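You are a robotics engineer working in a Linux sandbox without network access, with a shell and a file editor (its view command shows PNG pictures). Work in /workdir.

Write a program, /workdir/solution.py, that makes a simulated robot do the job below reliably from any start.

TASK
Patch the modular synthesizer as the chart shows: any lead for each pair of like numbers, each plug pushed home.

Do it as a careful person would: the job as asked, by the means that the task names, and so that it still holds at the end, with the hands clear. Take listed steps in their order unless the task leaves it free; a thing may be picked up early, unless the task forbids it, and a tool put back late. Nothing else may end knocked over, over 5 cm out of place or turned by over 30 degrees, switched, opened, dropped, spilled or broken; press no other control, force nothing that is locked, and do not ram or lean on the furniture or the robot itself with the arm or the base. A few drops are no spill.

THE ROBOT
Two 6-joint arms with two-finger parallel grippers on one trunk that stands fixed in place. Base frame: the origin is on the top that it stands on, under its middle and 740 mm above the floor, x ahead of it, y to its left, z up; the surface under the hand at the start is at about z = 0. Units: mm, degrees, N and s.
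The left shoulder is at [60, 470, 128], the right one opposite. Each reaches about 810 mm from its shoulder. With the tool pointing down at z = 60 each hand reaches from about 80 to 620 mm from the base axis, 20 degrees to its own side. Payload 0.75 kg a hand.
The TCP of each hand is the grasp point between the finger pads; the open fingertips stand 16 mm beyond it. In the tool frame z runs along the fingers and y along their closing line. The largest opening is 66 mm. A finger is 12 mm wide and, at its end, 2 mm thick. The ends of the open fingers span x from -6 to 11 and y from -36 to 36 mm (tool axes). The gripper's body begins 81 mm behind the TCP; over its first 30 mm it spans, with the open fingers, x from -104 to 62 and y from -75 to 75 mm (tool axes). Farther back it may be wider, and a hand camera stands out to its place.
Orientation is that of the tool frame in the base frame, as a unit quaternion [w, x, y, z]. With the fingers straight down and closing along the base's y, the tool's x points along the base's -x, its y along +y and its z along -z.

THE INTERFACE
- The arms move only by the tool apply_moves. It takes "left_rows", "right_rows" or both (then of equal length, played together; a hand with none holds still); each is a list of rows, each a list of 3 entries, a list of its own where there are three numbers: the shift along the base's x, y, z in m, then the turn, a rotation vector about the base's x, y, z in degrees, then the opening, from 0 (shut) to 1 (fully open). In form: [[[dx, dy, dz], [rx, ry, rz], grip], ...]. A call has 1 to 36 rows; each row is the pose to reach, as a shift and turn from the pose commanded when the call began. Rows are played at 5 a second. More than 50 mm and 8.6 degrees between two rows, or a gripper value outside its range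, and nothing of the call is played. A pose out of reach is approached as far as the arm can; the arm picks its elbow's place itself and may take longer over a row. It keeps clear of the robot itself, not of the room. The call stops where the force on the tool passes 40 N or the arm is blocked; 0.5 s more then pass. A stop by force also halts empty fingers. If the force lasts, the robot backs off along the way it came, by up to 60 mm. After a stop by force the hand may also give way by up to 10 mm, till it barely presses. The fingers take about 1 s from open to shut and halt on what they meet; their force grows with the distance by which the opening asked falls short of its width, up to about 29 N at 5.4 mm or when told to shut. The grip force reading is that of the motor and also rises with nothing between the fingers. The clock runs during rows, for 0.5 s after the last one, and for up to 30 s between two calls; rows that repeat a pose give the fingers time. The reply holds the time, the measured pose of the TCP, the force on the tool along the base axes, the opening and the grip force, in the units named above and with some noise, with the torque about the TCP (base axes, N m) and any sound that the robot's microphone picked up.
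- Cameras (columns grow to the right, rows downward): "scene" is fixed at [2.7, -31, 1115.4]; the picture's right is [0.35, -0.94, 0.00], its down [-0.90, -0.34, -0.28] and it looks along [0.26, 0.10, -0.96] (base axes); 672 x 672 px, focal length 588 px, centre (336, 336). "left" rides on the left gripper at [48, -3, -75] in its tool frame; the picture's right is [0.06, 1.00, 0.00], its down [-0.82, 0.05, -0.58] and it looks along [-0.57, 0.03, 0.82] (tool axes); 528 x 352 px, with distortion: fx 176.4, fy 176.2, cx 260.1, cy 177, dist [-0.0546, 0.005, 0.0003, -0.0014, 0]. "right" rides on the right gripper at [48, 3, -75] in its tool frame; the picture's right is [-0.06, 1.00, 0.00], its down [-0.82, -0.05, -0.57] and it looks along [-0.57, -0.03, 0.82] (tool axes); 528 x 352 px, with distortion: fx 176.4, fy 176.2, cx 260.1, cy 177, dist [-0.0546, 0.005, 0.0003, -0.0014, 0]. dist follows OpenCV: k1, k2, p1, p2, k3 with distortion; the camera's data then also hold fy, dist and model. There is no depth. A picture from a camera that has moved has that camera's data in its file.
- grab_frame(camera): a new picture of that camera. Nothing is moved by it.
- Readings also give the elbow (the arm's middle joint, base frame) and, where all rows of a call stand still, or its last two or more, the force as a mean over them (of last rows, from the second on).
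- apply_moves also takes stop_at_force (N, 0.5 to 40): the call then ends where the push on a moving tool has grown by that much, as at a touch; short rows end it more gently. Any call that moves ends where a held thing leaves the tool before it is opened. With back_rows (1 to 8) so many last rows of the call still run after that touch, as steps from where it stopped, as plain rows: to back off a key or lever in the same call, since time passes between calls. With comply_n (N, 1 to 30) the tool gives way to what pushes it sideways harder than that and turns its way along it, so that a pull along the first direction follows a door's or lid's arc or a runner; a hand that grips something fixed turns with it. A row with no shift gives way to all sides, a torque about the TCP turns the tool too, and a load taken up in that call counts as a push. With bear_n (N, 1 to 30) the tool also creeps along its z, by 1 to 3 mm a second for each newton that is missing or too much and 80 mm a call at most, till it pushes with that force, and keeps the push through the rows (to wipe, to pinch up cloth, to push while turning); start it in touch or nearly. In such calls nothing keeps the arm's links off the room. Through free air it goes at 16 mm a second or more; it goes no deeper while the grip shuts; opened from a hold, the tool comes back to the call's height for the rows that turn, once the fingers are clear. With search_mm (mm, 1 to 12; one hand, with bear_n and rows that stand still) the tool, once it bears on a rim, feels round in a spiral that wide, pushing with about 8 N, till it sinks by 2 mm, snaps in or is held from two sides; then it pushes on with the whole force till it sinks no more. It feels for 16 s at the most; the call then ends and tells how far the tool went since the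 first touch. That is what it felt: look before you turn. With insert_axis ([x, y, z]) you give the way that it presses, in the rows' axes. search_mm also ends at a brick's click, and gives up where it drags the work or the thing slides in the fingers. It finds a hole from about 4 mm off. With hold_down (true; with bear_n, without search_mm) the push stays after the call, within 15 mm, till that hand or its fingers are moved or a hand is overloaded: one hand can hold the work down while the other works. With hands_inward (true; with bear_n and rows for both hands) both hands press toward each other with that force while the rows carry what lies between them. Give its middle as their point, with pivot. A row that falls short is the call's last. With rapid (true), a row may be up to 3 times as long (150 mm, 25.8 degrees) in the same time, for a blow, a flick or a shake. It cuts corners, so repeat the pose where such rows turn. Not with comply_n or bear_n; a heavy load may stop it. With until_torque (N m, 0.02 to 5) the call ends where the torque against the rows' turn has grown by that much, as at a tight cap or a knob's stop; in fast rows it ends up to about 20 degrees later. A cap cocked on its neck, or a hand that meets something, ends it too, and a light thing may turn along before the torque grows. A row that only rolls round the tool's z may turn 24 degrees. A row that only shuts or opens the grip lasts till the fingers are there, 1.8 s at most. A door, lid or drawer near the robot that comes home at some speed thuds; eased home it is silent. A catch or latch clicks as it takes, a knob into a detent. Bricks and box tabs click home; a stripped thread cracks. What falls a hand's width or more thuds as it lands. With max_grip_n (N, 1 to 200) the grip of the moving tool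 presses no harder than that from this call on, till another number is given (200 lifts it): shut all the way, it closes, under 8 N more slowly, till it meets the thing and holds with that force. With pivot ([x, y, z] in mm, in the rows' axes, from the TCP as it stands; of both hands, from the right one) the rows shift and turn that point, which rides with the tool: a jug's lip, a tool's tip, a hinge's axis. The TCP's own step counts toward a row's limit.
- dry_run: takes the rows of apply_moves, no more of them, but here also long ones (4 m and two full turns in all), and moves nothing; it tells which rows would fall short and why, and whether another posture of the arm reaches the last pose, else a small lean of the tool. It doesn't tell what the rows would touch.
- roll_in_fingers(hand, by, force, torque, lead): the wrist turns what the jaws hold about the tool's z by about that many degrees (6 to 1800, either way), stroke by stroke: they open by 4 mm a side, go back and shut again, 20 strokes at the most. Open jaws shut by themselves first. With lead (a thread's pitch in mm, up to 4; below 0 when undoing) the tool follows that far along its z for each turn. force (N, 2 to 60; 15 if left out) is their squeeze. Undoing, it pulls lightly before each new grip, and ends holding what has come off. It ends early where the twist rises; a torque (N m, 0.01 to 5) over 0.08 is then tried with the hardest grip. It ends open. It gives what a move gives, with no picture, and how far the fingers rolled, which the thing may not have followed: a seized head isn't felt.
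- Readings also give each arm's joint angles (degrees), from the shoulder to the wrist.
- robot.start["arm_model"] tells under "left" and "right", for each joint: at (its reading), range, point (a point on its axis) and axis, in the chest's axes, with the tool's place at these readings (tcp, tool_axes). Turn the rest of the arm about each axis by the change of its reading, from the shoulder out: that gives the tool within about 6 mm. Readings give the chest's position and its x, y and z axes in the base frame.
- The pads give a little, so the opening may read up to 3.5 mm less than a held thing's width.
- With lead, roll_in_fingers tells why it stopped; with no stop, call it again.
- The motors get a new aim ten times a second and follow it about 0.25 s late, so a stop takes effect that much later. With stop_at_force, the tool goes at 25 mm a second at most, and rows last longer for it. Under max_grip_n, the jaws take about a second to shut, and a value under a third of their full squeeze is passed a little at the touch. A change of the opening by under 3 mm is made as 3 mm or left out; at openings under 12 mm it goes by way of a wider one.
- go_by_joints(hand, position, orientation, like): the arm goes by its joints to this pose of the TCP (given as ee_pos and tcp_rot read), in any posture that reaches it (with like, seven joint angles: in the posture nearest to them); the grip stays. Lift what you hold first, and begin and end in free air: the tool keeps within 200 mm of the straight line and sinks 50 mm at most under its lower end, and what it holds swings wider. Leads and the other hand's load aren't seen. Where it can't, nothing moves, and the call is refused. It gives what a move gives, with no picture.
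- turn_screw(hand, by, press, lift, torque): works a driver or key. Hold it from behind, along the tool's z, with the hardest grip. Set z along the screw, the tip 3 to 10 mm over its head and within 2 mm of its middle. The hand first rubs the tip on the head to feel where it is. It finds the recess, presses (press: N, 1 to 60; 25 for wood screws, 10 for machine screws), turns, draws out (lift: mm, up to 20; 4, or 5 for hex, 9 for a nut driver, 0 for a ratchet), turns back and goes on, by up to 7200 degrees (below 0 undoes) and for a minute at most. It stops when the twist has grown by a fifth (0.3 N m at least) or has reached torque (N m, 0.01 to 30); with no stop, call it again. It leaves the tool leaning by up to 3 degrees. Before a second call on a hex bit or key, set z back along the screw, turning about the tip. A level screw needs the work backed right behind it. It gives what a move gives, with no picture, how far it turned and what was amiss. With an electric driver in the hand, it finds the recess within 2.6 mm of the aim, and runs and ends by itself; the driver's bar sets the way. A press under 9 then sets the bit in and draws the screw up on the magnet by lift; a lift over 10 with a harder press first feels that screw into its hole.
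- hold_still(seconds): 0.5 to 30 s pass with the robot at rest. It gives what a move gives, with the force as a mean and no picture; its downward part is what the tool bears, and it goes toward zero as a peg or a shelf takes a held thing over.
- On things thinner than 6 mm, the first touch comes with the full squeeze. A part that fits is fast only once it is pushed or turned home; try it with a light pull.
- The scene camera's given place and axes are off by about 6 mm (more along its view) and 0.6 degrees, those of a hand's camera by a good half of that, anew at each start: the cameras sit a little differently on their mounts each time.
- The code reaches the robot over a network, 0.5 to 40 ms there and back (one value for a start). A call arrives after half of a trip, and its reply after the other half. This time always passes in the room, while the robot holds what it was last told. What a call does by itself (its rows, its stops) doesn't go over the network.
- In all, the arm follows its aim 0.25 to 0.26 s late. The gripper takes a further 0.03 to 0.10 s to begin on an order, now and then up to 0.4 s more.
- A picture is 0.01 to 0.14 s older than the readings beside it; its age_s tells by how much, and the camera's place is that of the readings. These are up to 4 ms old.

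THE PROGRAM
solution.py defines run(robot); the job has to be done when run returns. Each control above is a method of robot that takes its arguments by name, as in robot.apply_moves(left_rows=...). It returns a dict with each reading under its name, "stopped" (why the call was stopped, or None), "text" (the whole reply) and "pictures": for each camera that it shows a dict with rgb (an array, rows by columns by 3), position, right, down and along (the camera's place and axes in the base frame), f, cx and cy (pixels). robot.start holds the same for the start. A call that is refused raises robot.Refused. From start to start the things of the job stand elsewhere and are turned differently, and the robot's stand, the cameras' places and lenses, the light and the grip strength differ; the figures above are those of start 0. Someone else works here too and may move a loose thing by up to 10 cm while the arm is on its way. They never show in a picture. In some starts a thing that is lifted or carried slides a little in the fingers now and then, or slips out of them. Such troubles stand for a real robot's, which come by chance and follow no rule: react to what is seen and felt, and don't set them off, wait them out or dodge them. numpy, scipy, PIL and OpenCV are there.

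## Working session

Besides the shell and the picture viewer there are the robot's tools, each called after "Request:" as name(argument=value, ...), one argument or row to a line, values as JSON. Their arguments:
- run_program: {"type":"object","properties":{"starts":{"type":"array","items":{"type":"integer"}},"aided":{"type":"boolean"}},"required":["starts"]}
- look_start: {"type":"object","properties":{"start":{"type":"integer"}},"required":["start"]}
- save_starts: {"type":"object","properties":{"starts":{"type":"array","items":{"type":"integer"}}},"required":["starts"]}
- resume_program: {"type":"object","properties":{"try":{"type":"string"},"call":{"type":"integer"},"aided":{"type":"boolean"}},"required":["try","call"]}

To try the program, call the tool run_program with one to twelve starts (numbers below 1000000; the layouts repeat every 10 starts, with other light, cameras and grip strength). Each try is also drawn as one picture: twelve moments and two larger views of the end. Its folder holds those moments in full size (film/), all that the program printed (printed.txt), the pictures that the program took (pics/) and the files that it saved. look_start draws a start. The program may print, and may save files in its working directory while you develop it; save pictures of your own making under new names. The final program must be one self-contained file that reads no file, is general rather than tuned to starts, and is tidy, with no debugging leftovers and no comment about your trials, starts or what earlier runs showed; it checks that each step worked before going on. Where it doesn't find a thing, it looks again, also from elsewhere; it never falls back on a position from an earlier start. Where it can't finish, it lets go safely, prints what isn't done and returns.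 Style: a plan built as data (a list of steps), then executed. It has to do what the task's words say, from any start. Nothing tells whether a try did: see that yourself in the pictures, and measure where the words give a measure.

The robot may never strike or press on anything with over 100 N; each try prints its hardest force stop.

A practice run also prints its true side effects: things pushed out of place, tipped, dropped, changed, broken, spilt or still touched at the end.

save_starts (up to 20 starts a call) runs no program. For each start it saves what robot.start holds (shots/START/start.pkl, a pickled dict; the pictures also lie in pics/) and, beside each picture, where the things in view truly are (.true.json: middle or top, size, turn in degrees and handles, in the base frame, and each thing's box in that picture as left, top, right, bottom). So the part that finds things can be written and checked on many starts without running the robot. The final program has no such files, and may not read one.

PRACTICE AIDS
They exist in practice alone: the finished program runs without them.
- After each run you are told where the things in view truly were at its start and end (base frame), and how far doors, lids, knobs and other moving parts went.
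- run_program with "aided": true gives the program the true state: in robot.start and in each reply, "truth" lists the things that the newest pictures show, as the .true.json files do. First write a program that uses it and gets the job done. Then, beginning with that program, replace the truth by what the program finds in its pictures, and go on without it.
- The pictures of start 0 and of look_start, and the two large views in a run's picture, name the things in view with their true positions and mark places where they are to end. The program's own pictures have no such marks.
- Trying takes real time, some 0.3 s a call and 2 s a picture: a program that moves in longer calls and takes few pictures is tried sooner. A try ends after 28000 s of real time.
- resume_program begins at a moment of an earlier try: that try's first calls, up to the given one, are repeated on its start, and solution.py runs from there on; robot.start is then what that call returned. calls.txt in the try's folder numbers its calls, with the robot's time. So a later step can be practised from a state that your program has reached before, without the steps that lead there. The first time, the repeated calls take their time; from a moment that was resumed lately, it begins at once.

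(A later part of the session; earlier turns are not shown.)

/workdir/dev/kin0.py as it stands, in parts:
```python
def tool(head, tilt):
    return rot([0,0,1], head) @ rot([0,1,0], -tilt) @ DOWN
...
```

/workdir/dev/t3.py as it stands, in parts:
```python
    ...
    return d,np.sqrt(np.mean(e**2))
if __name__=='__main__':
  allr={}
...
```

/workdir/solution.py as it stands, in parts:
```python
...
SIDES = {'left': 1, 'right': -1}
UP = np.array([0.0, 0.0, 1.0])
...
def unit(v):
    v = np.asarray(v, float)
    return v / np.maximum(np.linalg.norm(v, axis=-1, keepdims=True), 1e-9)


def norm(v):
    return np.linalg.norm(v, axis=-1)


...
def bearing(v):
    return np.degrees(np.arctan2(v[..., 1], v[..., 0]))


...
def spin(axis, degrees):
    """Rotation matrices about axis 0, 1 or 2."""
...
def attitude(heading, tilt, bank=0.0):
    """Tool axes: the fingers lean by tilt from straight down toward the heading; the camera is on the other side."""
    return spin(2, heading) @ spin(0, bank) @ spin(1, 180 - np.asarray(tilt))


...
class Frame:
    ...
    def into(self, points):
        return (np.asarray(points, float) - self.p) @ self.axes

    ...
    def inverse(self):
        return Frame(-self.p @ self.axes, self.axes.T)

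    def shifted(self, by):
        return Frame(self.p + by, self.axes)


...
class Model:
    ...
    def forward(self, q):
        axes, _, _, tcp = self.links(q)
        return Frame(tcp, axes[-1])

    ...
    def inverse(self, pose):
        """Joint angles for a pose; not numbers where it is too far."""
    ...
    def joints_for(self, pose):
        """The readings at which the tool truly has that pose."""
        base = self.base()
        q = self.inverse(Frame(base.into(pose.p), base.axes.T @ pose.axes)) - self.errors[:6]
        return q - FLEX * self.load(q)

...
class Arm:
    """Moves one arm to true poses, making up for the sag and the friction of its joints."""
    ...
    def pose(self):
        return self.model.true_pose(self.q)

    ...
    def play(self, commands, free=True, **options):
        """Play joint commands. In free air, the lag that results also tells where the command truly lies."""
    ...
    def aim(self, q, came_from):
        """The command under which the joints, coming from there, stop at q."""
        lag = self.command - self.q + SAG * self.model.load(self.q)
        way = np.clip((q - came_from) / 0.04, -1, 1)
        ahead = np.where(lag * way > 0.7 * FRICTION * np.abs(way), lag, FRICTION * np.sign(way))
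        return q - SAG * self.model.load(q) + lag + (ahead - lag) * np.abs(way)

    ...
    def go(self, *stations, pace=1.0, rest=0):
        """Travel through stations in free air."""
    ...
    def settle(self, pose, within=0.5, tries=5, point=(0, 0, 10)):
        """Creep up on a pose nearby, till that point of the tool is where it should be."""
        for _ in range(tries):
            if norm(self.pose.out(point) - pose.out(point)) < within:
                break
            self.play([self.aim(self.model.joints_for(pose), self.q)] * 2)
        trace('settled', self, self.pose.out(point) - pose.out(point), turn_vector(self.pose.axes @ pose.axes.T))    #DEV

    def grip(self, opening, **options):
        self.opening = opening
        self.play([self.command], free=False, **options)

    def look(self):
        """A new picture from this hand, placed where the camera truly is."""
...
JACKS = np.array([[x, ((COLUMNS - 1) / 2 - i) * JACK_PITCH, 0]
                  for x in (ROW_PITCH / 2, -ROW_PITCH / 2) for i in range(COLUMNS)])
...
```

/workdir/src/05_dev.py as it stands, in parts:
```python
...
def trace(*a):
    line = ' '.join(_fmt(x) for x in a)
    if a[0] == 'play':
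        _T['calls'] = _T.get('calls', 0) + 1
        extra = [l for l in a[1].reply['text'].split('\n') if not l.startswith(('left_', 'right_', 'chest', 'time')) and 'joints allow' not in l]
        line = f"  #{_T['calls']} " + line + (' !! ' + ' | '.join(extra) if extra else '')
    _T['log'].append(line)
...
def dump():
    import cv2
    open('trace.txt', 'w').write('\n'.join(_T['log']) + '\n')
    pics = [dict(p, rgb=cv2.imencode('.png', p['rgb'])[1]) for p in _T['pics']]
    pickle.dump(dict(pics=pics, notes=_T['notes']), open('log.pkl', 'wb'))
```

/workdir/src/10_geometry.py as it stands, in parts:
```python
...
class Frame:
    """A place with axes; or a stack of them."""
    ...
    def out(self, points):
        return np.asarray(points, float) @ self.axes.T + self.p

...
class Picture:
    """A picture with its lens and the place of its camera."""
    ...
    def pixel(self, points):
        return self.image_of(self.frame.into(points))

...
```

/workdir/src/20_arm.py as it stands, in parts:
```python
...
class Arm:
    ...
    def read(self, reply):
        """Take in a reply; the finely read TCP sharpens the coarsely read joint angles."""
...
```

```bash
cd /workdir; grep "^S" runs/007_start0/trace.txt; grep errors runs/006_start0/trace.txt
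cat > dev/dv.py <<'EOF'
import glob, pickle, sys, os
for _f in ['src/05_dev.py']+sorted(glob.glob('src/[1-9]*.py')): exec(compile(open(_f).read(),_f,'exec'))
np.set_printoptions(precision=2,suppress=True,linewidth=200)
def load(run):
    run=glob.glob(f'runs/{run}*')[0]
    L=pickle.load(open(f'{run}/log.pkl','rb')); out=[]
    for n,d in enumerate(L['pics']):
        p=Picture.__new__(Picture); p.__dict__.update(d); p.rgb=cv2.imdecode(d['rgb'],1); p.frame=Frame(d['p'],d['axes']); p.tool=Frame(*d['tool']); p.n=n; out.append(p)
    return out,L['notes']
def save(f,im): cv2.imwrite(f,im[...,::-1] if im.ndim==3 else im)
def tile(ims,cols,f='v/m.png',labels=None):
    h=max(i.shape[0] for i in ims); w=max(i.shape[1] for i in ims)
    W=np.zeros((h*((len(ims)+cols-1)//cols),w*min(cols,len(ims)),3),np.uint8)
    for k,i in enumerate(ims):
        i=np.ascontiguousarray(i if i.ndim==3 else np.dstack([i]*3))
        if labels is not None: cv2.putText(i,str(labels[k]),(3,14),0,.45,(0,255,255),1)
        W[h*(k//cols):h*(k//cols)+i.shape[0],w*(k%cols):w*(k%cols)+i.shape[1]]=i
    save(f,W)
def zoom(im,s): return cv2.resize(im,None,fx=s,fy=s,interpolation=cv2.INTER_CUBIC if s>1 else cv2.INTER_AREA)
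if __name__=='__main__':
    # dv.py run mode cols scale ids
    P,N=load(sys.argv[1]); mode,cols,sc=sys.argv[2],int(sys.argv[3]),float(sys.argv[4]); ids=[]
    for a in sys.argv[5:]:
        if a[0].isalpha(): ids+=[p.n for p in P if p.who==a]
        elif '-' in a: x,y=a.split('-'); ids+=list(range(int(x),min(int(y)+1,len(P))))
        else: ids.append(int(a))
    crop={'f':np.s_[:,:],'h':np.s_[:230,70:450],'c':np.s_[60:210,185:335]}[mode]
    tile([zoom(P[i].rgb[crop][::-1,::-1],sc) for i in ids],cols,labels=[f'{i} {P[i].side[0]} {P[i].who}' for i in ids])
EOF
python3 - <<'EOF'
import sys; sys.path.insert(0,'dev')
from dv import *
P,N=load('006')
ims=[]
for p in P[-10:]:
    if 15<p.width<50 : continue
    im=zoom(p.rgb[120:220,180:340],4).copy()
    for s in (1,-1):
        for x,z in ((6,16),(-6,16),(6,0),(0,16)):
            u=(p.pixel(p.tool.out([x,s*p.width/2,z]))-[180,120]+.5)*4-.5; cv2.circle(im,tuple(int(round(v)) for v in u),2,(0,255,0),-1)
    ims.append((255*(im/255)**.6).astype(np.uint8))
tile(ims,3)
EOF
```

```text
S 0 [0.01, 0.1, 0.03, -0.69, -0.29, 0.3] 5.60
S 0 [0.01, 0.1, 0.03, -0.69, -0.29, 0.3] 6.30
S 0 [0.01, 0.1, 0.03, -0.69, -0.29, 0.3] 7.00
S 0 [0.01, 0.1, 0.03, -0.69, -0.29, 0.3] 7.80
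S 0 [0.01, 0.1, 0.03, -0.69, -0.29, 0.3] 8.50
S 0.20 [0.05, 0.39, 0.23, -0.49, -0.4, 0.2] 9.20
S 0.40 [0.31, 0.65, 0.24, -0.39, 0.03, 0.6] 9.90
S 0.60 [0.41, 0.76, 0.36, -0.1, 0.09, 0.6] 10.70
S 0.80 [0.85, 0.97, 0.62, -0.09, 0.5, 1.1] 11.40
S 1.00 [0.99, 1.3, 0.77, -0.11, 0.69, 1.5] 12.10
S 1.20 [1.01, 1.34, 0.98, 0.8, 0.71, 1.2] 12.80
S 1.40 [1.11, 1.59, 1.19, 1.0, 0.79, 1.0] 13.60
S 1.20 [1.11, 1.6, 1.19, 1.7, 0.89, 0.2] 14.30
S 1.00 [1.11, 1.61, 1.19, 0.8, 0.79, 0.9] 15.00
S 0.80 [1.11, 1.61, 1.21, 0.8, 0.3, 0.2] 15.70
S 0.60 [0.82, 1.62, 1.16, 0.8, 0.17, 0.0] 16.40
S 0.40 [0.59, 1.63, 0.82, 0.6, 0.0, -0.2] 17.30
S 0.20 [0.52, 1.59, 0.66, 0.4, -0.12, -0.3] 18.00
S 0.00 [0.49, 1.4, 0.58, -1.0, -0.1, 0.6] 18.70
S -0.20 [0.24, 1.04, 0.52, -1.19, -0.72, 0.3] 19.40
S -0.40 [-0.01, 0.93, 0.2, -0.7, -0.8, -0.5] 20.20
S -0.60 [-0.24, 0.61, 0.06, -0.81, -1.01, -0.7] 20.90
S -0.80 [-0.46, 0.56, -0.39, -1.01, -0.97, -1.2] 21.80
S -1.00 [-0.68, 0.34, -0.58, -0.99, -1.21, -1.5] 22.50
S -1 [-0.67, 0.31, -0.55, -1.69, -1.49, -0.9] 23.30
S -1 [-0.67, 0.31, -0.55, -1.69, -1.49, -0.9] 24.00
S -1 [-0.67, 0.31, -0.55, -1.69, -1.49, -0.9] 24.70
S 1 [0.92, 0.91, 0.91, 0.5, 0.49, 0.5] 25.50
S 1 [0.93, 0.95, 0.99, 0.5, 0.5, 1.0] 26.30
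S 1 [0.93, 0.95, 0.99, 0.5, 0.5, 1.0] 27.00
S 1 [0.93, 0.95, 0.99, 0.5, 0.5, 1.0] 27.70
S 1 [0.93, 0.95, 0.99, 0.5, 0.5, 1.0] 28.40
S 1 [0.93, 0.95, 0.99, 0.5, 0.5, 1.0] 29.10
S -1 [-0.84, 0.13, -0.31, -0.81, -1.5, -1.5] 30.30
S -1 [-0.84, 0.13, -0.31, -0.81, -1.5, -1.5] 31.40
S -1 [-0.84, 0.13, -0.31, -0.81, -1.5, -1.5] 32.50
S -1 [-0.84, 0.13, -0.31, -0.81, -1.5, -1.5] 33.60
S hold [-0.84, 0.13, -0.31, -0.81, -1.5, -1.5]
S hold [-0.84, 0.13, -0.31, -0.81, -1.5, -1.5]
S hold [-0.84, 0.13, -0.31, -0.81, -1.5, -1.5]
S -1 [-0.84, 0.13, -0.31, -0.81, -1.5, -1.5] 39.00
S -1 [-0.84, 0.13, -0.31, -0.81, -1.5, -1.5] 39.70
errors [2.01, 0.1, -0.05, -5.25, -0.19, -1.86, 1.77, -2.42, -6.2, -0.03, -0.34, 0.06, -0.08, -0.92, -0.12, 0.23, -0.16, -0.0]
errors [-0.8, -0.5, 0.06, 1.82, 1.18, -0.66, -1.75, 0.97, 0.35, -0.31, -0.33, -0.02, 0.08, 0.92, 0.12, 0.0, -0.01, -0.0]
```

View /workdir/v/m.png

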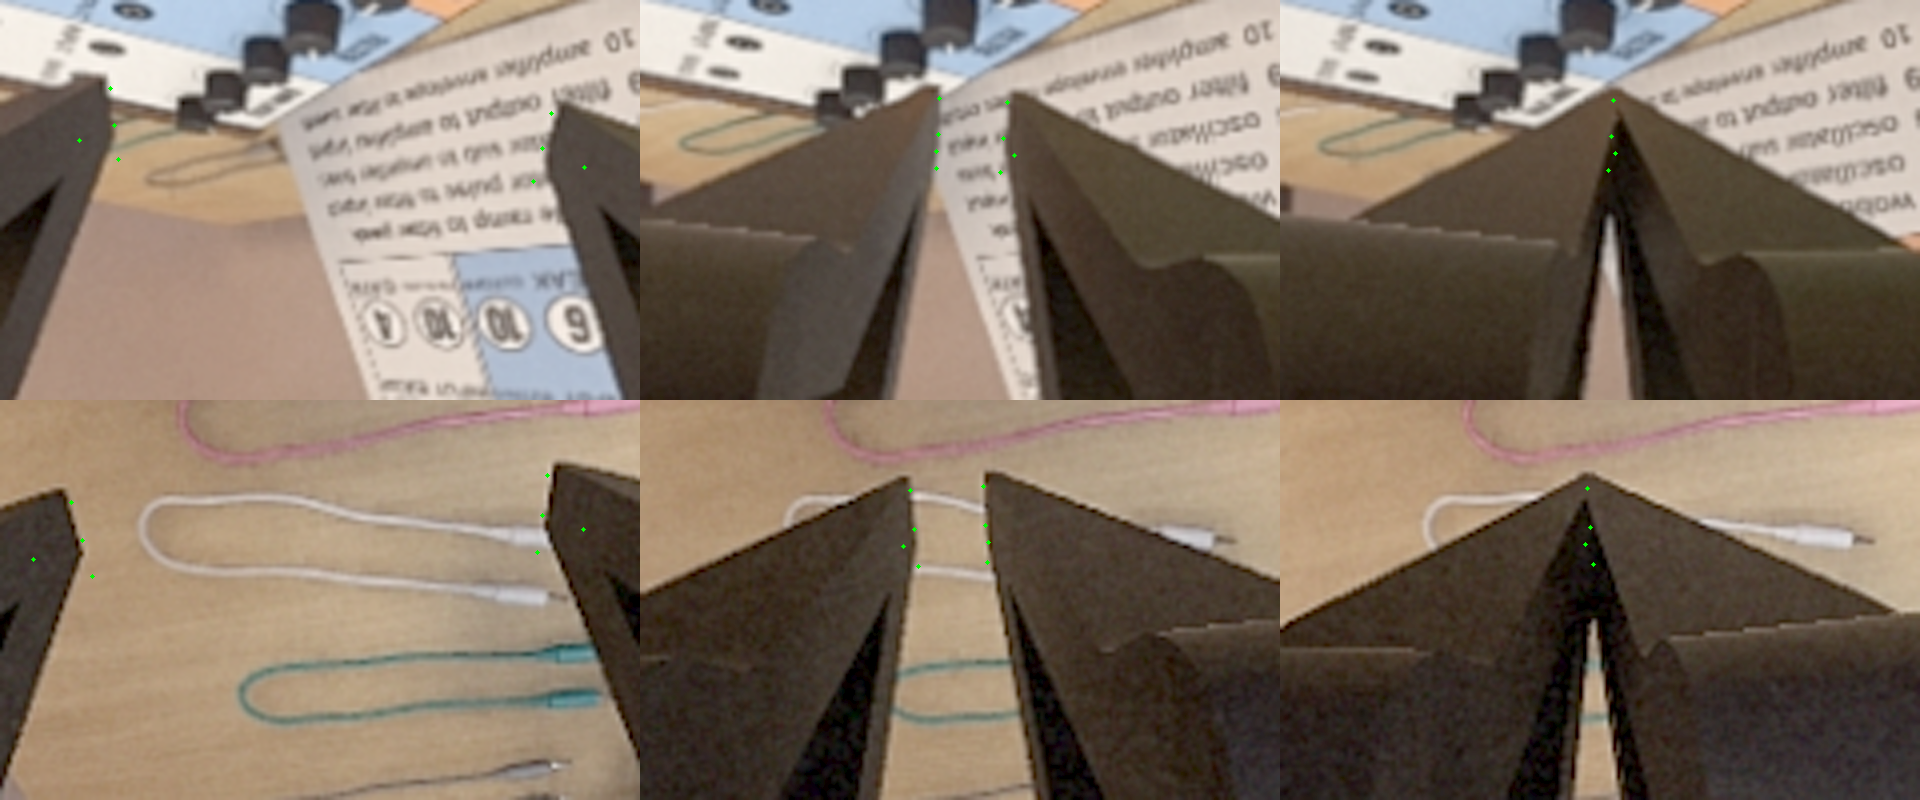

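```bash
cd /workdir; python3 - <<'EOF'
import sys; sys.path.insert(0,'dev')
from dv import *
P,N=load('006'); c=N['calib'][0]
open('dev/cal0.py','w').write(f"""
def preset(arms):
    arms['left'].model.errors=np.array({c['errors']['left'].round(3).tolist()})
    arms['right'].model.errors=np.array({c['errors']['right'].round(3).tolist()})
    return Frame({c['panel'][0].round(2).tolist()},spin(2,{bearing(c['panel'][1][:,0]):.3f}))
""")
EOF
cat dev/cal0.py; cat > dev/p6.py <<'EOF'

def st_of(point, local, head, tilt):
    return np.r_[point-attitude(head,tilt)@local,head,tilt,0]
def fr(st): return Frame(st[:3],attitude(*st[3:]))
def run(robot):
    try:
        arms={s:Arm(robot,s) for s in SIDES}; panel=preset(arms); a,b=arms['left'],arms['right']
        scene=lambda: robot.grab_frame(camera='scene')
        b.go([250,-200,200,30,10,0],[310,20,110,75,65,0])
        C=np.array([311,306,5.]); t=unit([.13,-.99,0]); head=bearing(-t); G=np.array([1,0,13.]); T=-38
        a.opening=26
        g=C+t*2
        a.go([300,300,200,20,0,0],st_of(g+50*UP,G,head,T)); a.look(); b.look()
        a.go(st_of(g+12*UP,G,head,T),rest=1); a.settle(fr(st_of(g+12*UP,G,head,T)),1,3); a.look(); b.look()
        for z in (6,3,1,0,-1):
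            a.go(st_of(g+z*UP,G,head,T),rest=2)
        a.look(); b.look()
        tip=a.pose.into(C+25*t); axis=t@a.pose.axes; trace('held',tip,axis)
        a.grip(0); a.look(); b.look()
        a.go(st_of(g+60*UP,G,head,T)); a.look(); b.look()
        a.go([300,280,130,40,0,0]); a.look(); b.look(); scene()
        b.go([330,-90,130,100,55,0])
        J=panel.out(JACKS[3]); H=-25
        a.go([260,230,130,H,52,0]); a.look(); b.look(); scene()
        a.go(st_of(J+30*UP,tip,H,90+T)); a.look(); b.look(); scene()
        b.go([300,-20,110,115,45,0])
        a.go(st_of(J+5*UP,tip,H,90+T),rest=1); a.settle(fr(st_of(J+5*UP,tip,H,90+T)),.7,4); a.look(); b.look()
        for z in (2,0,-2,-4,-7,-10,-14,-18):
            a.play([a.aim(a.model.joints_for(fr(st_of(J+z*UP,tip,H,90+T))),a.q)]*3 if z>0 else [a.model.inverse(a.model.forward(a.command).shifted(UP*(z-last)))]*3,free=False); last=z
            trace('tip',panel.into(a.pose.out(tip))-JACKS[3]); a.look(); b.look()
        scene()
    finally: dump()
EOF
cat src/05_dev.py src/[123]*.py dev/cal0.py dev/p6.py > solution.py
```

```text
def preset(arms):
    arms['left'].model.errors=np.array([2.011, 0.098, -0.052, -5.254, -0.193, -1.855, 1.768, -2.417, -6.196, -0.027, -0.34, 0.06, -0.076, -0.922, -0.12, 0.231, -0.162, -0.002])
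    arms['right'].model.errors=np.array([-0.799, -0.498, 0.06, 1.819, 1.181, -0.664, -1.752, 0.974, 0.355, -0.314, -0.33, -0.024, 0.076, 0.922, 0.115, 0.002, -0.01, -0.001])
    return Frame([233.19, 15.51, 52.97],spin(2,22.518))
```

Request:
run_program(
  starts=[0],
)

```text
start 0: the program crashed; ended at 0 s after 0 calls; force stops 0; side effects: none; picture: runs/008_start0/film.png
truly, at the start (base frame, mm): red patch lead middle [206.0, 391.0, 4.0]; red plug middle [173.0, 282.0, 5.0], turned 168.0 degrees; red plug middle [206.0, 285.0, 5.0], turned 167.0 degrees; orange patch lead middle [245.0, 397.0, 2.0]; orange plug middle [247.0, 290.0, 5.0], turned 39.0 degrees; orange plug middle [277.0, 289.0, 5.0], turned -178.0 degrees; yellow patch lead middle [315.0, 416.0, 2.0]; yellow plug middle [311.0, 306.0, 5.0], turned 21.0 degrees; yellow plug middle [343.0, 310.0, 5.0], turned 36.0 degrees; green patch lead middle [374.0, 411.0, 2.0]; green plug middle [371.0, 301.0, 5.0], turned 160.0 degrees; green plug middle [404.0, 305.0, 5.0], turned 172.0 degrees; blue patch lead middle [512.0, 447.0, 2.0]; blue plug middle [474.0, 344.0, 5.0], turned 74.0 degrees; blue plug middle [507.0, 337.0, 5.0], turned 14.0 degrees; purple patch lead middle [209.0, -331.0, 2.0]
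truly, at the end (base frame, mm): red patch lead middle [206.0, 391.0, 4.0]; red plug middle [173.0, 282.0, 5.0], turned 168.0 degrees; red plug middle [206.0, 285.0, 5.0], turned 167.0 degrees; orange patch lead middle [245.0, 397.0, 2.0]; orange plug middle [247.0, 290.0, 5.0], turned 39.0 degrees; orange plug middle [277.0, 289.0, 5.0], turned -178.0 degrees; yellow patch lead middle [315.0, 416.0, 2.0]; yellow plug middle [311.0, 306.0, 5.0], turned 21.0 degrees; yellow plug middle [343.0, 310.0, 5.0], turned 36.0 degrees; green patch lead middle [374.0, 411.0, 2.0]; green plug middle [371.0, 301.0, 5.0], turned 160.0 degrees; green plug middle [404.0, 305.0, 5.0], turned 172.0 degrees; blue patch lead middle [512.0, 447.0, 2.0]; blue plug middle [474.0, 344.0, 5.0], turned 74.0 degrees; blue plug middle [507.0, 337.0, 5.0], turned 14.0 degrees; purple patch lead middle [209.0, -331.0, 2.0]
Traceback (most recent call last):
  File "solution.py", line 537, in run
    b.go([250,-200,200,30,10,0],[310,20,110,75,65,0])
    ~~~~^^^^^^^^^^^^^^^^^^^^^^^^^^^^^^^^^^^^^^^^^^^^^
  File "solution.py", line 352, in go
    raise Setback(f'the {self.side} arm does not reach')
<run_path>.Setback: the right arm does not reach
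```

```bash
cd /workdir; grep -v " pic " runs/008_start0/trace.txt | sed 's/\[[^]]*\] {}//' | cut -c1-250; python3 dev/dv.py 008 f 4 .95 2 3 4 6 8 9 11 12 13 14 15 16 17 24 32 33
```

```text
Traceback (most recent call last):
  File "/workdir/dev/dv.py", line 28, in <module>
    tile([zoom(P[i].rgb[crop][::-1,::-1],sc) for i in ids],cols,labels=[f'{i} {P[i].side[0]} {P[i].who}' for i in ids])
               ~^^^
IndexError: list index out of range
```

View /workdir/v/m.png

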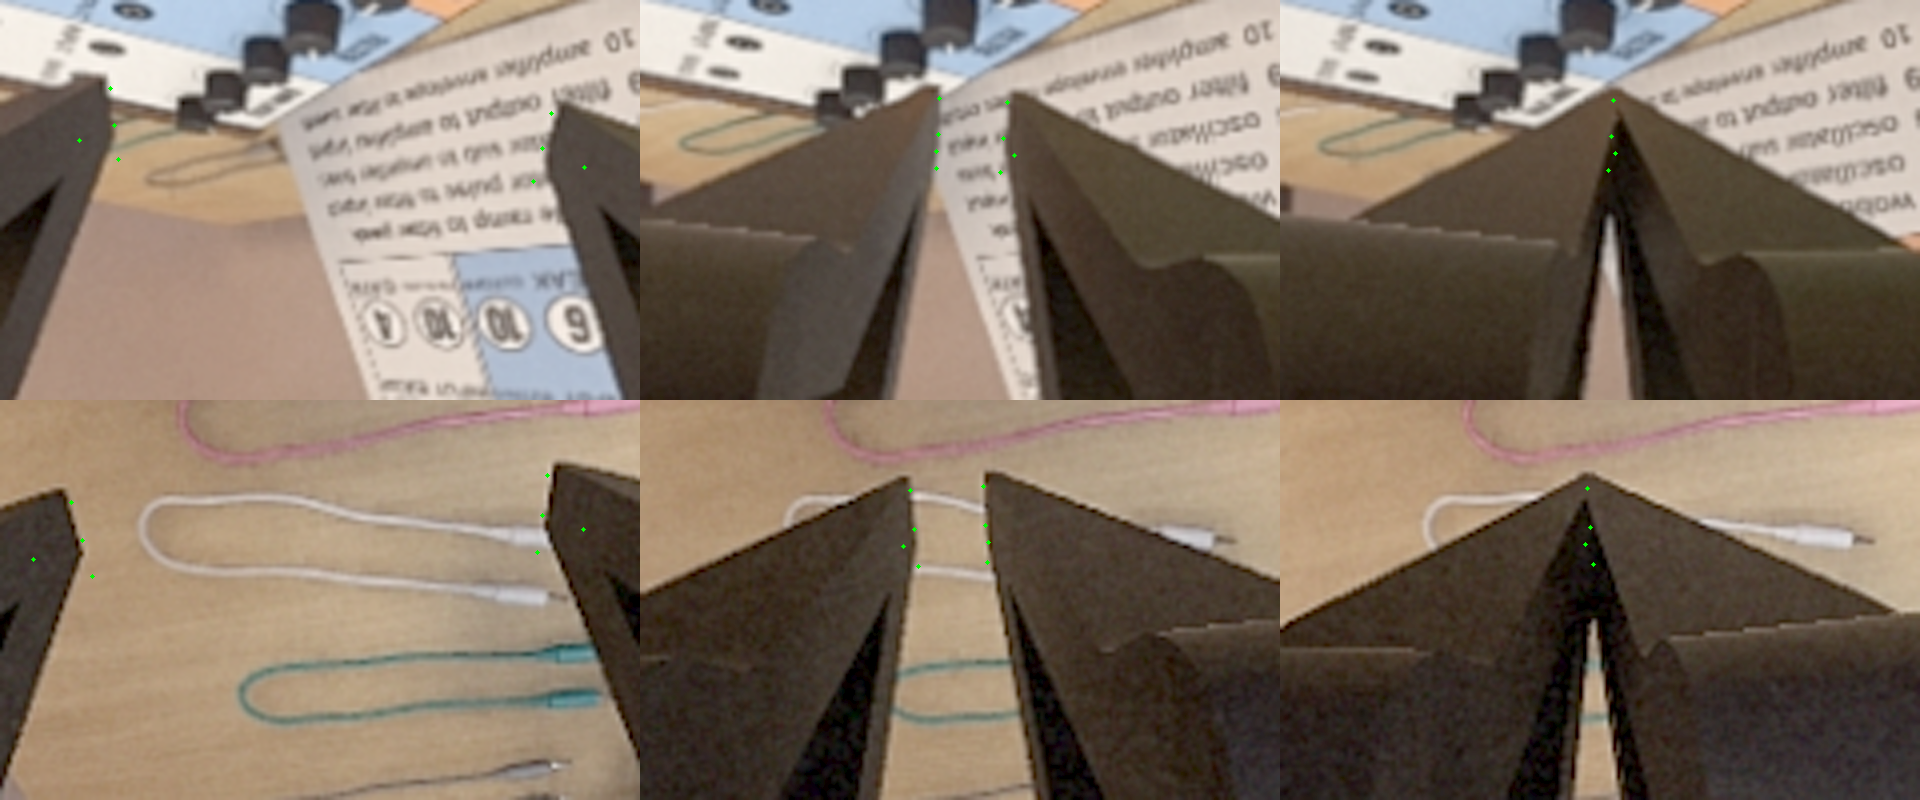

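```bash
cd /workdir; cat > dev/mock.py <<'EOF'
import pickle, runpy, sys, os, numpy as np
g=runpy.run_path('solution.py')
class Mock:
    class Refused(Exception): pass
    def __init__(s,st):
        s.start=pickle.load(open(f'shots/{st}/start.pkl','rb')); s.m={h:g['Model'](s.start,h) for h in ('left','right')}; s.r=dict(s.start)
    def apply_moves(s,**k):
        r=dict(s.r); r['text']=''
        for h,m in s.m.items():
            if h+'_rows' in k:
                rows=k[h+'_rows']; assert len(rows)<=36
                a=np.array([[0]*6]+[x[0]+x[1] for x in rows]); R=g['turn'](a[:,3:])
                assert np.linalg.norm(np.diff(a[:,:3],axis=0),axis=1).max()<.05 and g['norm'](g['turn_vector'](R[1:]@R[:-1].transpose(0,2,1))).max()<8.6
                f=m.forward(np.delete(r[h+'_joint angles'],2)); f=g['Frame'](f.p+a[-1,:3]*1000,R[-1]@f.axes)
                r[h+'_joint angles']=np.insert(m.inverse(f),2,0); r[h+'_ee_pos']=f.p; r[h+'_grip_width']=max(9,rows[-1][2]*66)
        s.r=r; return r
    def grab_frame(s,camera): return s.start
m=Mock(sys.argv[1] if len(sys.argv)>1 else 0); os.chdir('/tmp'); g['run'](m); print('mock ok')
EOF
sed -i 's/^    # dv.py run mode.*/    os.path.exists("v\/m.png") and os.remove("v\/m.png")/' dev/dv.py
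sed -i 's/\[310,20,110,75,65,0\]/[310,60,120,80,40,0]/; s/\[330,-90,130,100,55,0\]/[310,-90,130,100,40,0]/; s/\[300,-20,110,115,45,0\]/[290,-20,110,115,35,0]/' dev/p6.py; cat src/05_dev.py src/[123]*.py dev/cal0.py dev/p6.py > solution.py; python3 dev/mock.py 2>&1 | tail -7
```

```text
mock ok
```

Request:
run_program(
  starts=[0],
)

```text
start 0: the program ran to its end; ended at 41 s after 66 calls; force stops 0; side effects: wj yellow lead is still touched; picture: runs/009_start0/film.png
truly, at the start (base frame, mm): red patch lead middle [206.0, 391.0, 4.0]; red plug middle [173.0, 282.0, 5.0], turned 168.0 degrees; red plug middle [206.0, 285.0, 5.0], turned 167.0 degrees; orange patch lead middle [245.0, 397.0, 2.0]; orange plug middle [247.0, 290.0, 5.0], turned 39.0 degrees; orange plug middle [277.0, 289.0, 5.0], turned -178.0 degrees; yellow patch lead middle [315.0, 416.0, 2.0]; yellow plug middle [311.0, 306.0, 5.0], turned 21.0 degrees; yellow plug middle [343.0, 310.0, 5.0], turned 36.0 degrees; green patch lead middle [374.0, 411.0, 2.0]; green plug middle [371.0, 301.0, 5.0], turned 160.0 degrees; green plug middle [404.0, 305.0, 5.0], turned 172.0 degrees; blue patch lead middle [512.0, 447.0, 2.0]; blue plug middle [474.0, 344.0, 5.0], turned 74.0 degrees; blue plug middle [507.0, 337.0, 5.0], turned 14.0 degrees; purple patch lead middle [209.0, -331.0, 2.0]
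truly, at the end (base frame, mm): red patch lead middle [206.0, 391.0, 4.0]; red plug middle [173.0, 282.0, 5.0], turned 168.0 degrees; red plug middle [206.0, 285.0, 5.0], turned 167.0 degrees; orange patch lead middle [245.0, 397.0, 2.0]; orange plug middle [247.0, 290.0, 5.0], turned 39.0 degrees; orange plug middle [277.0, 289.0, 5.0], turned -178.0 degrees; yellow patch lead middle [312.0, 57.0, 60.0]; yellow plug middle [238.0, 64.0, 70.0], turned 152.0 degrees; yellow plug middle [294.0, 183.0, 6.0], turned -169.0 degrees; green patch lead middle [374.0, 411.0, 2.0]; green plug middle [371.0, 301.0, 5.0], turned 158.0 degrees; green plug middle [404.0, 305.0, 5.0], turned 172.0 degrees; blue patch lead middle [512.0, 447.0, 2.0]; blue plug middle [474.0, 344.0, 5.0], turned 74.0 degrees; blue plug middle [507.0, 337.0, 5.0], turned 14.0 degrees; purple patch lead middle [209.0, -331.0, 2.0]
```

```bash
cd /workdir; grep -v " pic \|play right" runs/009_start0/trace.txt | sed 's/\[[^]]*\] {}//' | cut -c1-250; python3 dev/dv.py 009 f 4 .95 2 4 6 8 12 13 14 15 16 17 32 33
```

```text
  #2 play left t=7.5 at [309.2, 313.0, 63.2, 96.9, -37.9, 0.3] F [0.1, -0.2, 2.2] w 26.0 17 
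  #5 play left t=8.7 at [309.0, 313.9, 24.3, 97.3, -37.7, 0.0] F [0.5, 0.0, 2.1] w 26.0 3 
  #6 play left t=9.6 at [310.9, 312.7, 25.5, 97.8, -38.1, -0.1] F [0.1, -0.3, -2.3] w 26.0 2 
  #7 play left t=10.5 at [311.5, 312.9, 28.1, 98.0, -38.2, -0.2] F [0.8, 0.1, -4.5] w 26.0 2 
  #8 play left t=11.5 at [310.0, 312.6, 26.0, 97.1, -37.9, 0.2] F [-2.6, -0.1, 1.0] w 26.0 2 
settled left t=11.5 at [310.0, 312.6, 26.0, 97.1, -37.9, 0.2] F [-2.6, -0.1, 1.0] w 26.0 [-0.17, -0.13, -0.62] [0.09, 0.18, -0.35]
  #11 play left t=12.7 at [309.9, 313.1, 19.3, 97.6, -37.8, 0.5] F [0.55, -0.05, 1.93] w 26.0 3 
  #12 play left t=13.8 at [309.8, 312.3, 16.3, 97.4, -38.1, 0.1] F [0.94, 0.28, 1.83] w 26.0 3 
  #13 play left t=14.9 at [309.9, 312.1, 14.9, 97.5, -38.4, 0.0] F [0.12, 1.67, 4.65] w 26.0 3 
  #14 play left t=16.0 at [309.7, 312.6, 14.9, 97.1, -37.7, -0.0] F [-0.07, 0.33, -2.32] w 26.0 3 
  #15 play left t=17.1 at [310.0, 312.5, 14.8, 97.5, -38.2, -0.1] F [-0.93, 2.02, 6.8] w 26.2 3 
held [18.72, -0.12, 27.26] [0.79, 0.0, 0.62]
  #18 play left t=18.3 at [308.4, 311.9, 14.7, 97.6, -38.5, 0.2] F [-1.58, 1.94, 8.64] w 8.7 1 
  #21 play left t=19.5 at [309.2, 313.9, 75.2, 97.5, -37.4, -0.1] F [0.3, 0.5, -3.2] w 8.7 2 
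  #24 play left t=22.1 at [299.9, 278.3, 130.8, 40.0, -0.4, -0.1] F [-0.3, 0.4, -2.7] w 8.7 10 
  #28 play left t=26.9 at [260.1, 229.7, 130.7, -24.7, 52.3, 0.0] F [2.1, -2.9, 0.1] w 8.7 12 
  #31 play left t=28.5 at [222.9, 72.0, 114.3, -25.5, 52.1, 0.2] F [-0.5, 4.0, -0.2] w 8.7 5 
  #35 play left t=30.6 at [223.1, 70.5, 88.7, -25.3, 51.9, -0.2] F [-0.5, -1.2, 1.8] w 8.7 2 
  #36 play left t=31.6 at [223.8, 72.1, 89.3, -25.0, 51.8, 0.3] F [0.0, -0.4, -3.5] w 8.7 2 
settled left t=31.6 at [223.8, 72.1, 89.3, -25.0, 51.8, 0.3] F [0.0, -0.4, -3.5] w 8.7 [-0.51, 0.31, -0.26] [0.35, 0.01, -0.05]
  #39 play left t=32.8 at [224.2, 71.0, 87.3, -25.2, 52.1, -0.1] F [-0.5, -0.92, 1.7] w 8.7 3 
tip [-0.4, -0.76, 2.77]
  #42 play left t=33.9 at [224.1, 71.1, 84.0, -25.2, 52.0, -0.0] F [-0.23, -1.06, 1.69] w 8.7 3 
tip [-0.48, -0.63, -0.56]
  #45 play left t=35.1 at [224.2, 70.5, 82.6, -25.3, 52.0, -0.1] F [-0.69, -0.34, 1.69] w 8.7 3 
tip [-0.61, -1.22, -1.9]
  #48 play left t=36.3 at [224.3, 70.8, 81.7, -25.4, 52.1, -0.1] F [-0.05, -0.67, 2.08] w 8.7 3 
tip [-0.46, -1.0, -2.83]
  #51 play left t=37.5 at [225.6, 70.5, 79.6, -25.3, 52.3, -0.1] F [-1.54, 1.64, 5.16] w 8.7 3 
tip [0.73, -1.93, -4.86]
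  #54 play left t=38.7 at [226.0, 70.4, 79.1, -25.2, 52.4, -0.2] F [-1.59, 2.58, 6.67] w 8.7 3 
tip [1.01, -2.21, -5.38]
  #57 play left t=39.9 at [227.5, 69.9, 77.4, -25.2, 52.8, -0.4] F [-1.4, 2.2, 9.49] w 8.7 3 
tip [2.36, -3.54, -6.95]
  #60 play left t=41.1 at [227.6, 69.9, 77.1, -25.0, 53.0, -0.6] F [-5.85, 9.13, 16.29] w 8.9 3 
tip [2.47, -3.71, -7.2]
```

View /workdir/v/m.png

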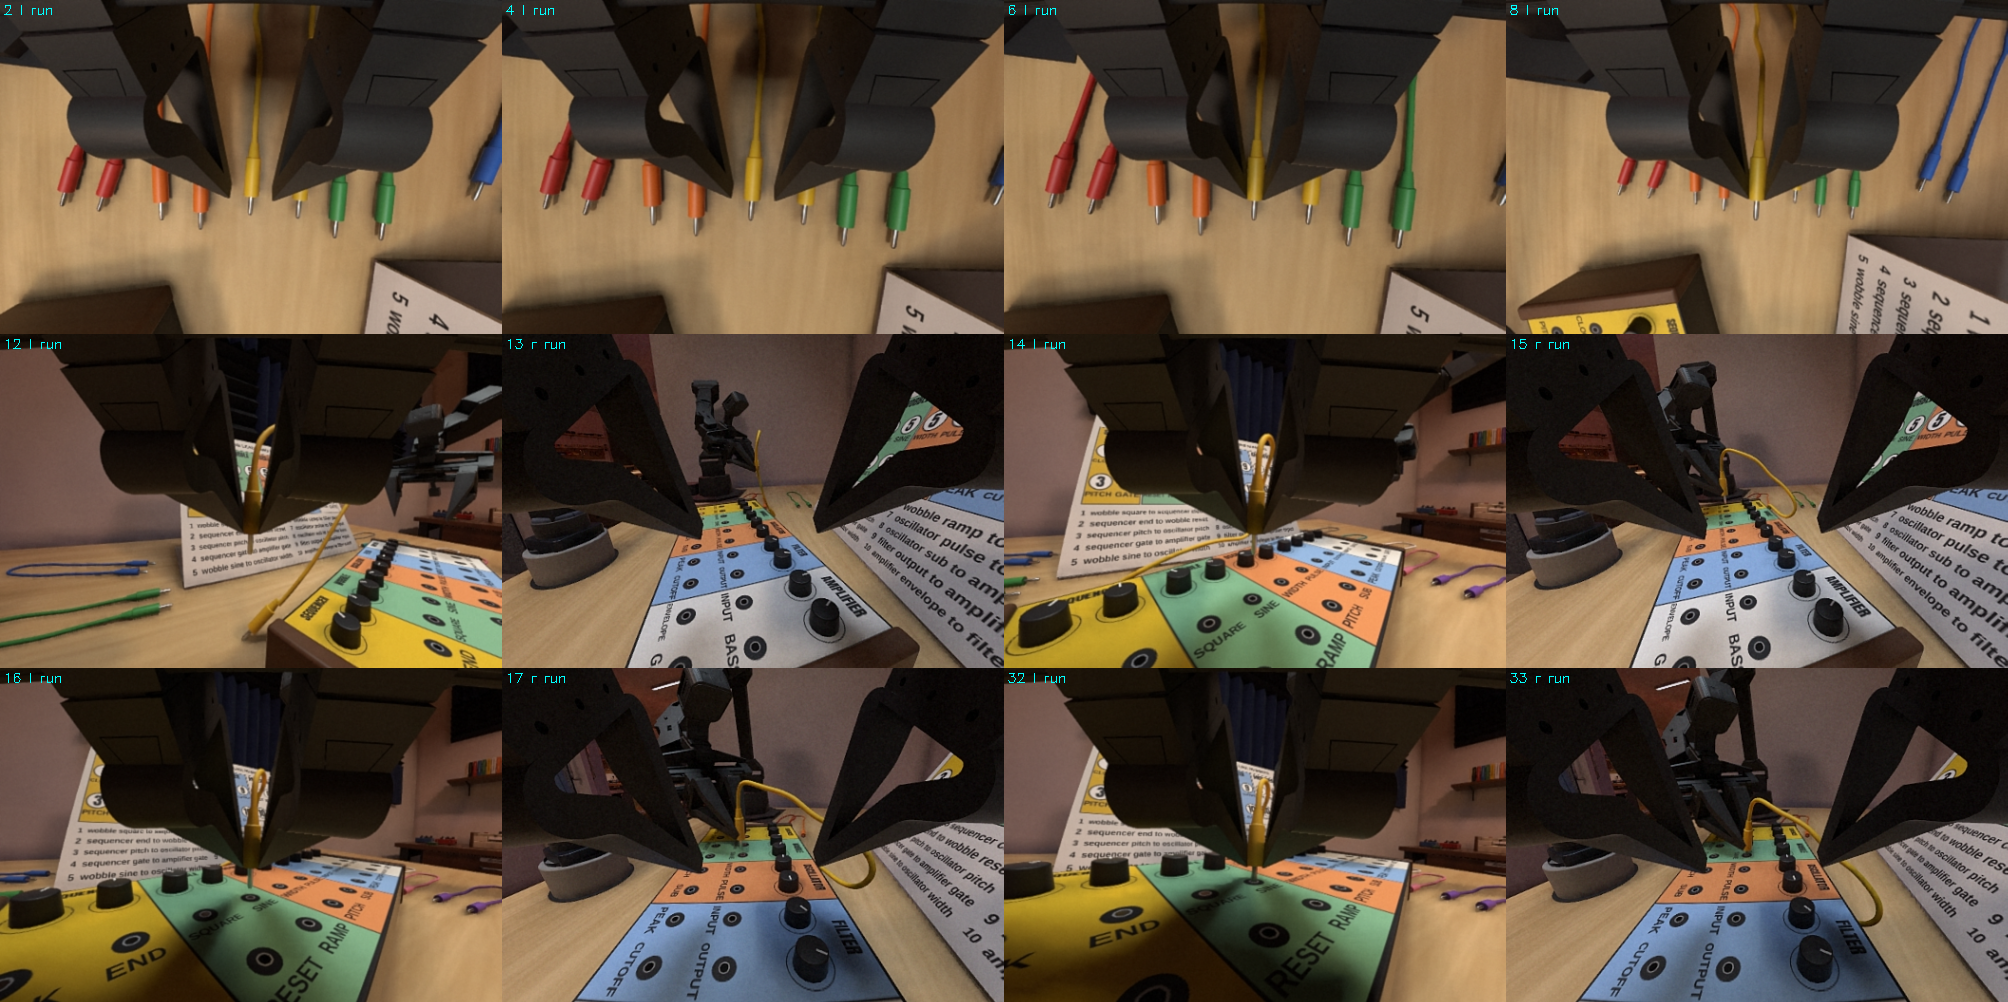

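```bash
cd /workdir; python3 - <<'EOF'
import sys; sys.path.insert(0,'dev')
from dv import *
P,N=load('009')
ims=[zoom(cv2.imread(f)[150:450,120:420,::-1],1.3) for f in sorted(glob.glob('runs/009_start0/pics/*scene.png'))[1:]]
ims+=[zoom(P[11].rgb[90:240,185:335][::-1,::-1],2.6)]
ims+=[zoom(P[i].rgb[100:178,222:300][::-1,::-1],5) for i in (18,22,24,26,32)]
ims+=[zoom(P[i].rgb[140:218,235:313][::-1,::-1],5) for i in (19,23,25,27,33)]
tile([(255*(i/255)**.7).astype(np.uint8) for i in ims],5)
EOF
```

```text
(no output)
```

View /workdir/v/m.png

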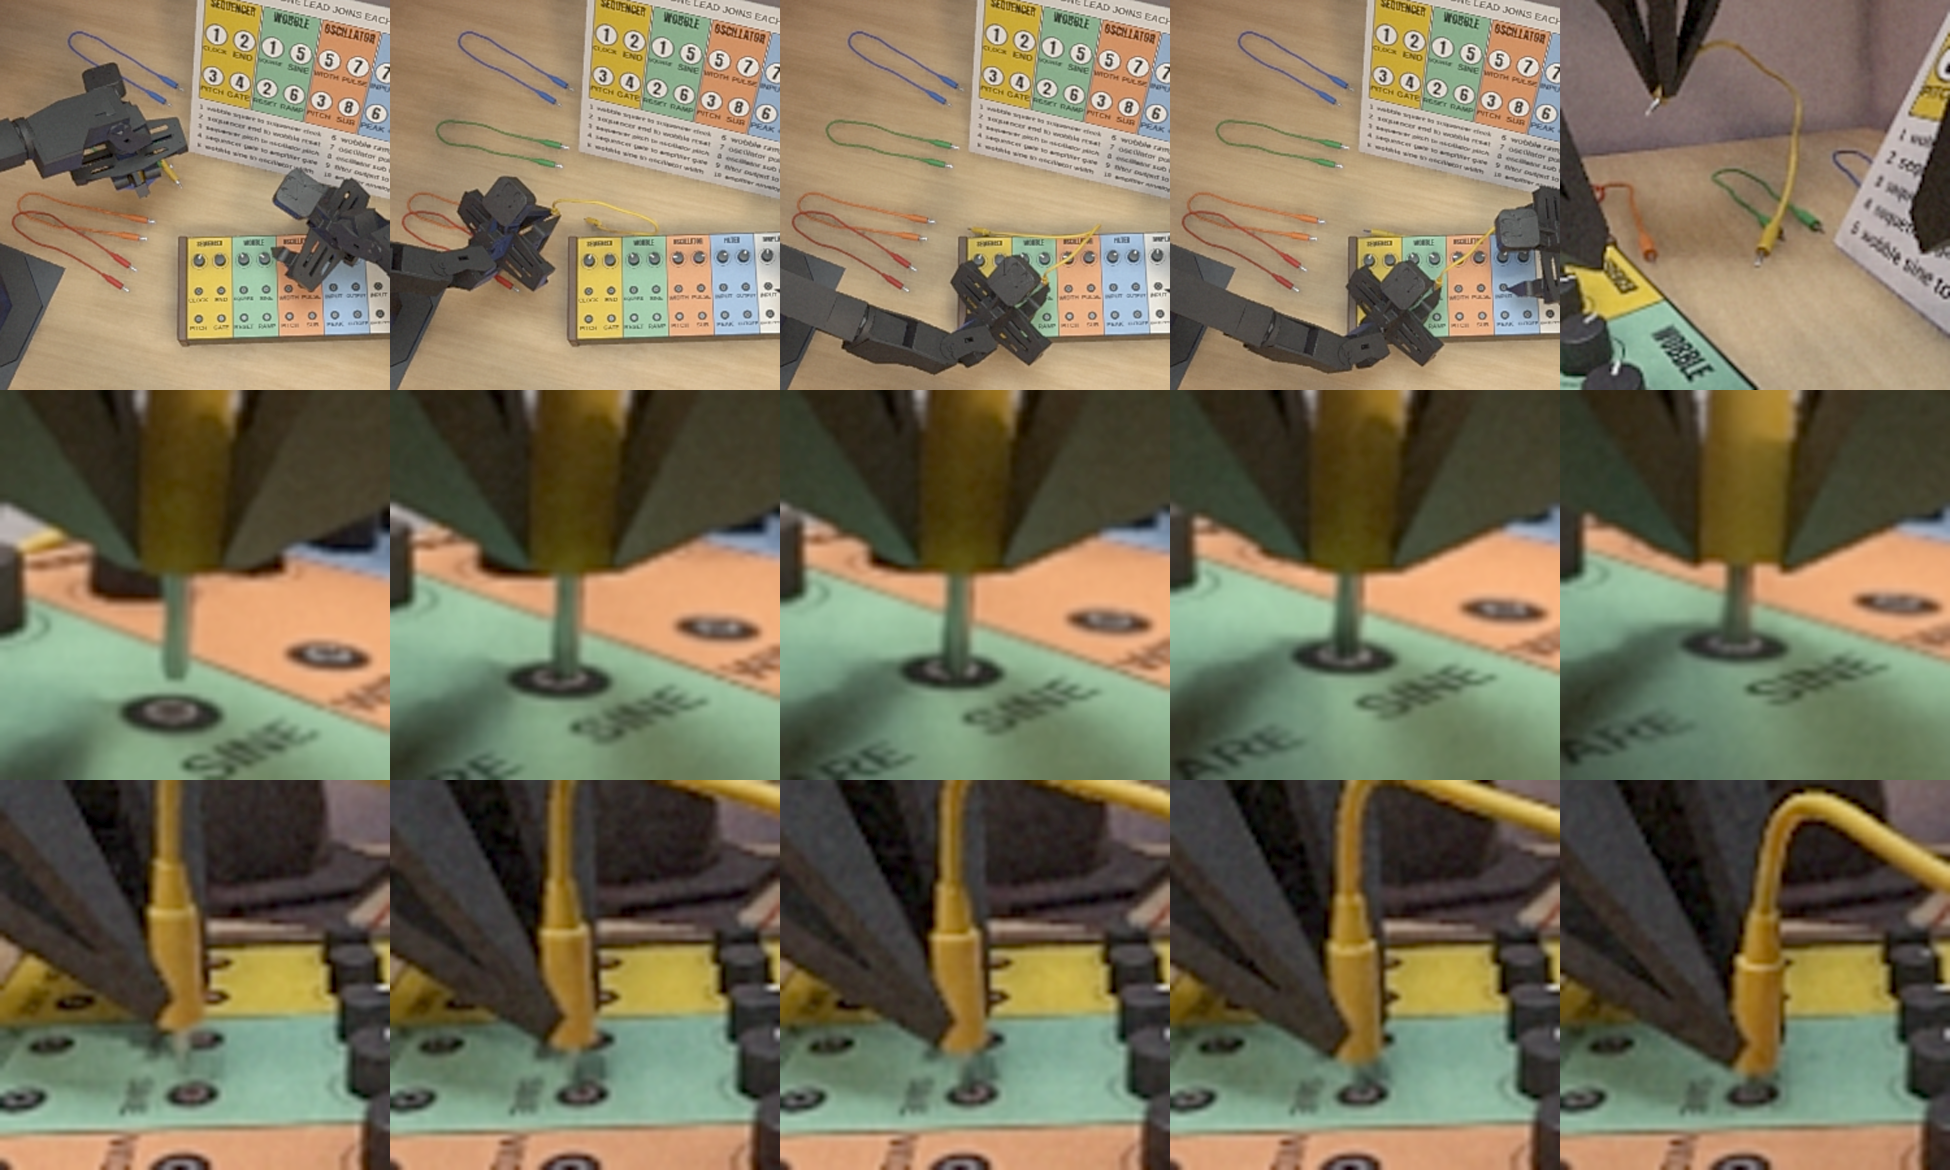

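```bash
cd /workdir; cat > dev/p7.py <<'EOF'

def st_of(point, local, head, tilt):
    return np.r_[point-attitude(head,tilt)@local,head,tilt,0]
def fr(st): return Frame(st[:3],attitude(*st[3:]))
def run(robot):
    try:
        arms={s:Arm(robot,s) for s in SIDES}; panel=preset(arms); a,b=arms['left'],arms['right']
        scene=lambda: robot.grab_frame(camera='scene')
        b.go([250,-200,200,30,10,0],[230,-60,240,80,50,0])
        C=np.array([311,306,5.]); t=unit([.13,-.99,0]); head=bearing(-t); G=np.array([1,0,13.]); T=-40
        a.opening=26
        g=C-t*5
        a.go([300,300,200,20,0,0],st_of(g+50*UP,G,head,T))
        a.go(st_of(g+12*UP,G,head,T),rest=1)
        a.go(st_of(g+0*UP,G,head,T),rest=2)
        tip=a.pose.into(C+25*t); axis=t@a.pose.axes; trace('held',tip,axis)
        a.grip(0); a.look(); b.look()
        a.go(st_of(g+200*UP,G,head,T)); b.look()
        a.go([300,300,400,90,-40,0]); b.look()
        a.go([280,250,400,0,0,0],[260,190,430,-55,50,0])
        for i in range(6): b.look(); time.sleep(.2)
        time.sleep(2); b.look(); time.sleep(.3); b.look(); time.sleep(10); b.look(); a.look(); scene()
        a.go([260,190,470,-55,95,0]); time.sleep(3); b.look()
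        a.go([200,120,430,-10,50,0]); time.sleep(3); b.look(); a.look()
        a.go([200,120,430,-10,90,0]); time.sleep(3); b.look()
        a.go([200,120,430,-10,50,0]); time.sleep(3); b.look()
        b.go([290,-20,110,115,35,0])
        J=panel.out(JACKS[3]); H=-5
        a.go([260,260,400,H,50,0],[260,260,200,H,50,0],st_of(J+30*UP,tip,H,90+T))
        a.go(st_of(J+3*UP,tip,H,90+T),rest=1); a.settle(fr(st_of(J+3*UP,tip,H,90+T)),.7,4); a.look(); b.look()
        for kw in (dict(bear_n=4,search_mm=3),dict(bear_n=10,comply_n=2),dict(bear_n=20,comply_n=2),dict(bear_n=28,comply_n=2)):
            a.play([a.command]*10,free=False,insert_axis=[0,0,-1],**kw)
            trace('tip',panel.into(a.pose.out(tip))-JACKS[3]); a.look(); b.look()
        scene()
    finally: dump()
EOF
cat src/05_dev.py src/[123]*.py dev/cal0.py dev/p7.py > solution.py; sed -i 's/^import pickle, runpy/import time; time.sleep=lambda s:0\nimport pickle, runpy/' dev/mock.py; python3 dev/mock.py 2>&1 | tail -7
```

```text
                                                                     ~~~~~~~~^^^
  File "solution.py", line 548, in run
    a.go([280,250,400,0,0,0],[260,190,430,-55,50,0])
    ~~~~^^^^^^^^^^^^^^^^^^^^^^^^^^^^^^^^^^^^^^^^^^^^
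  File "solution.py", line 352, in go
    raise Setback(f'the {self.side} arm does not reach')
<run_path>.Setback: the left arm does not reach
```

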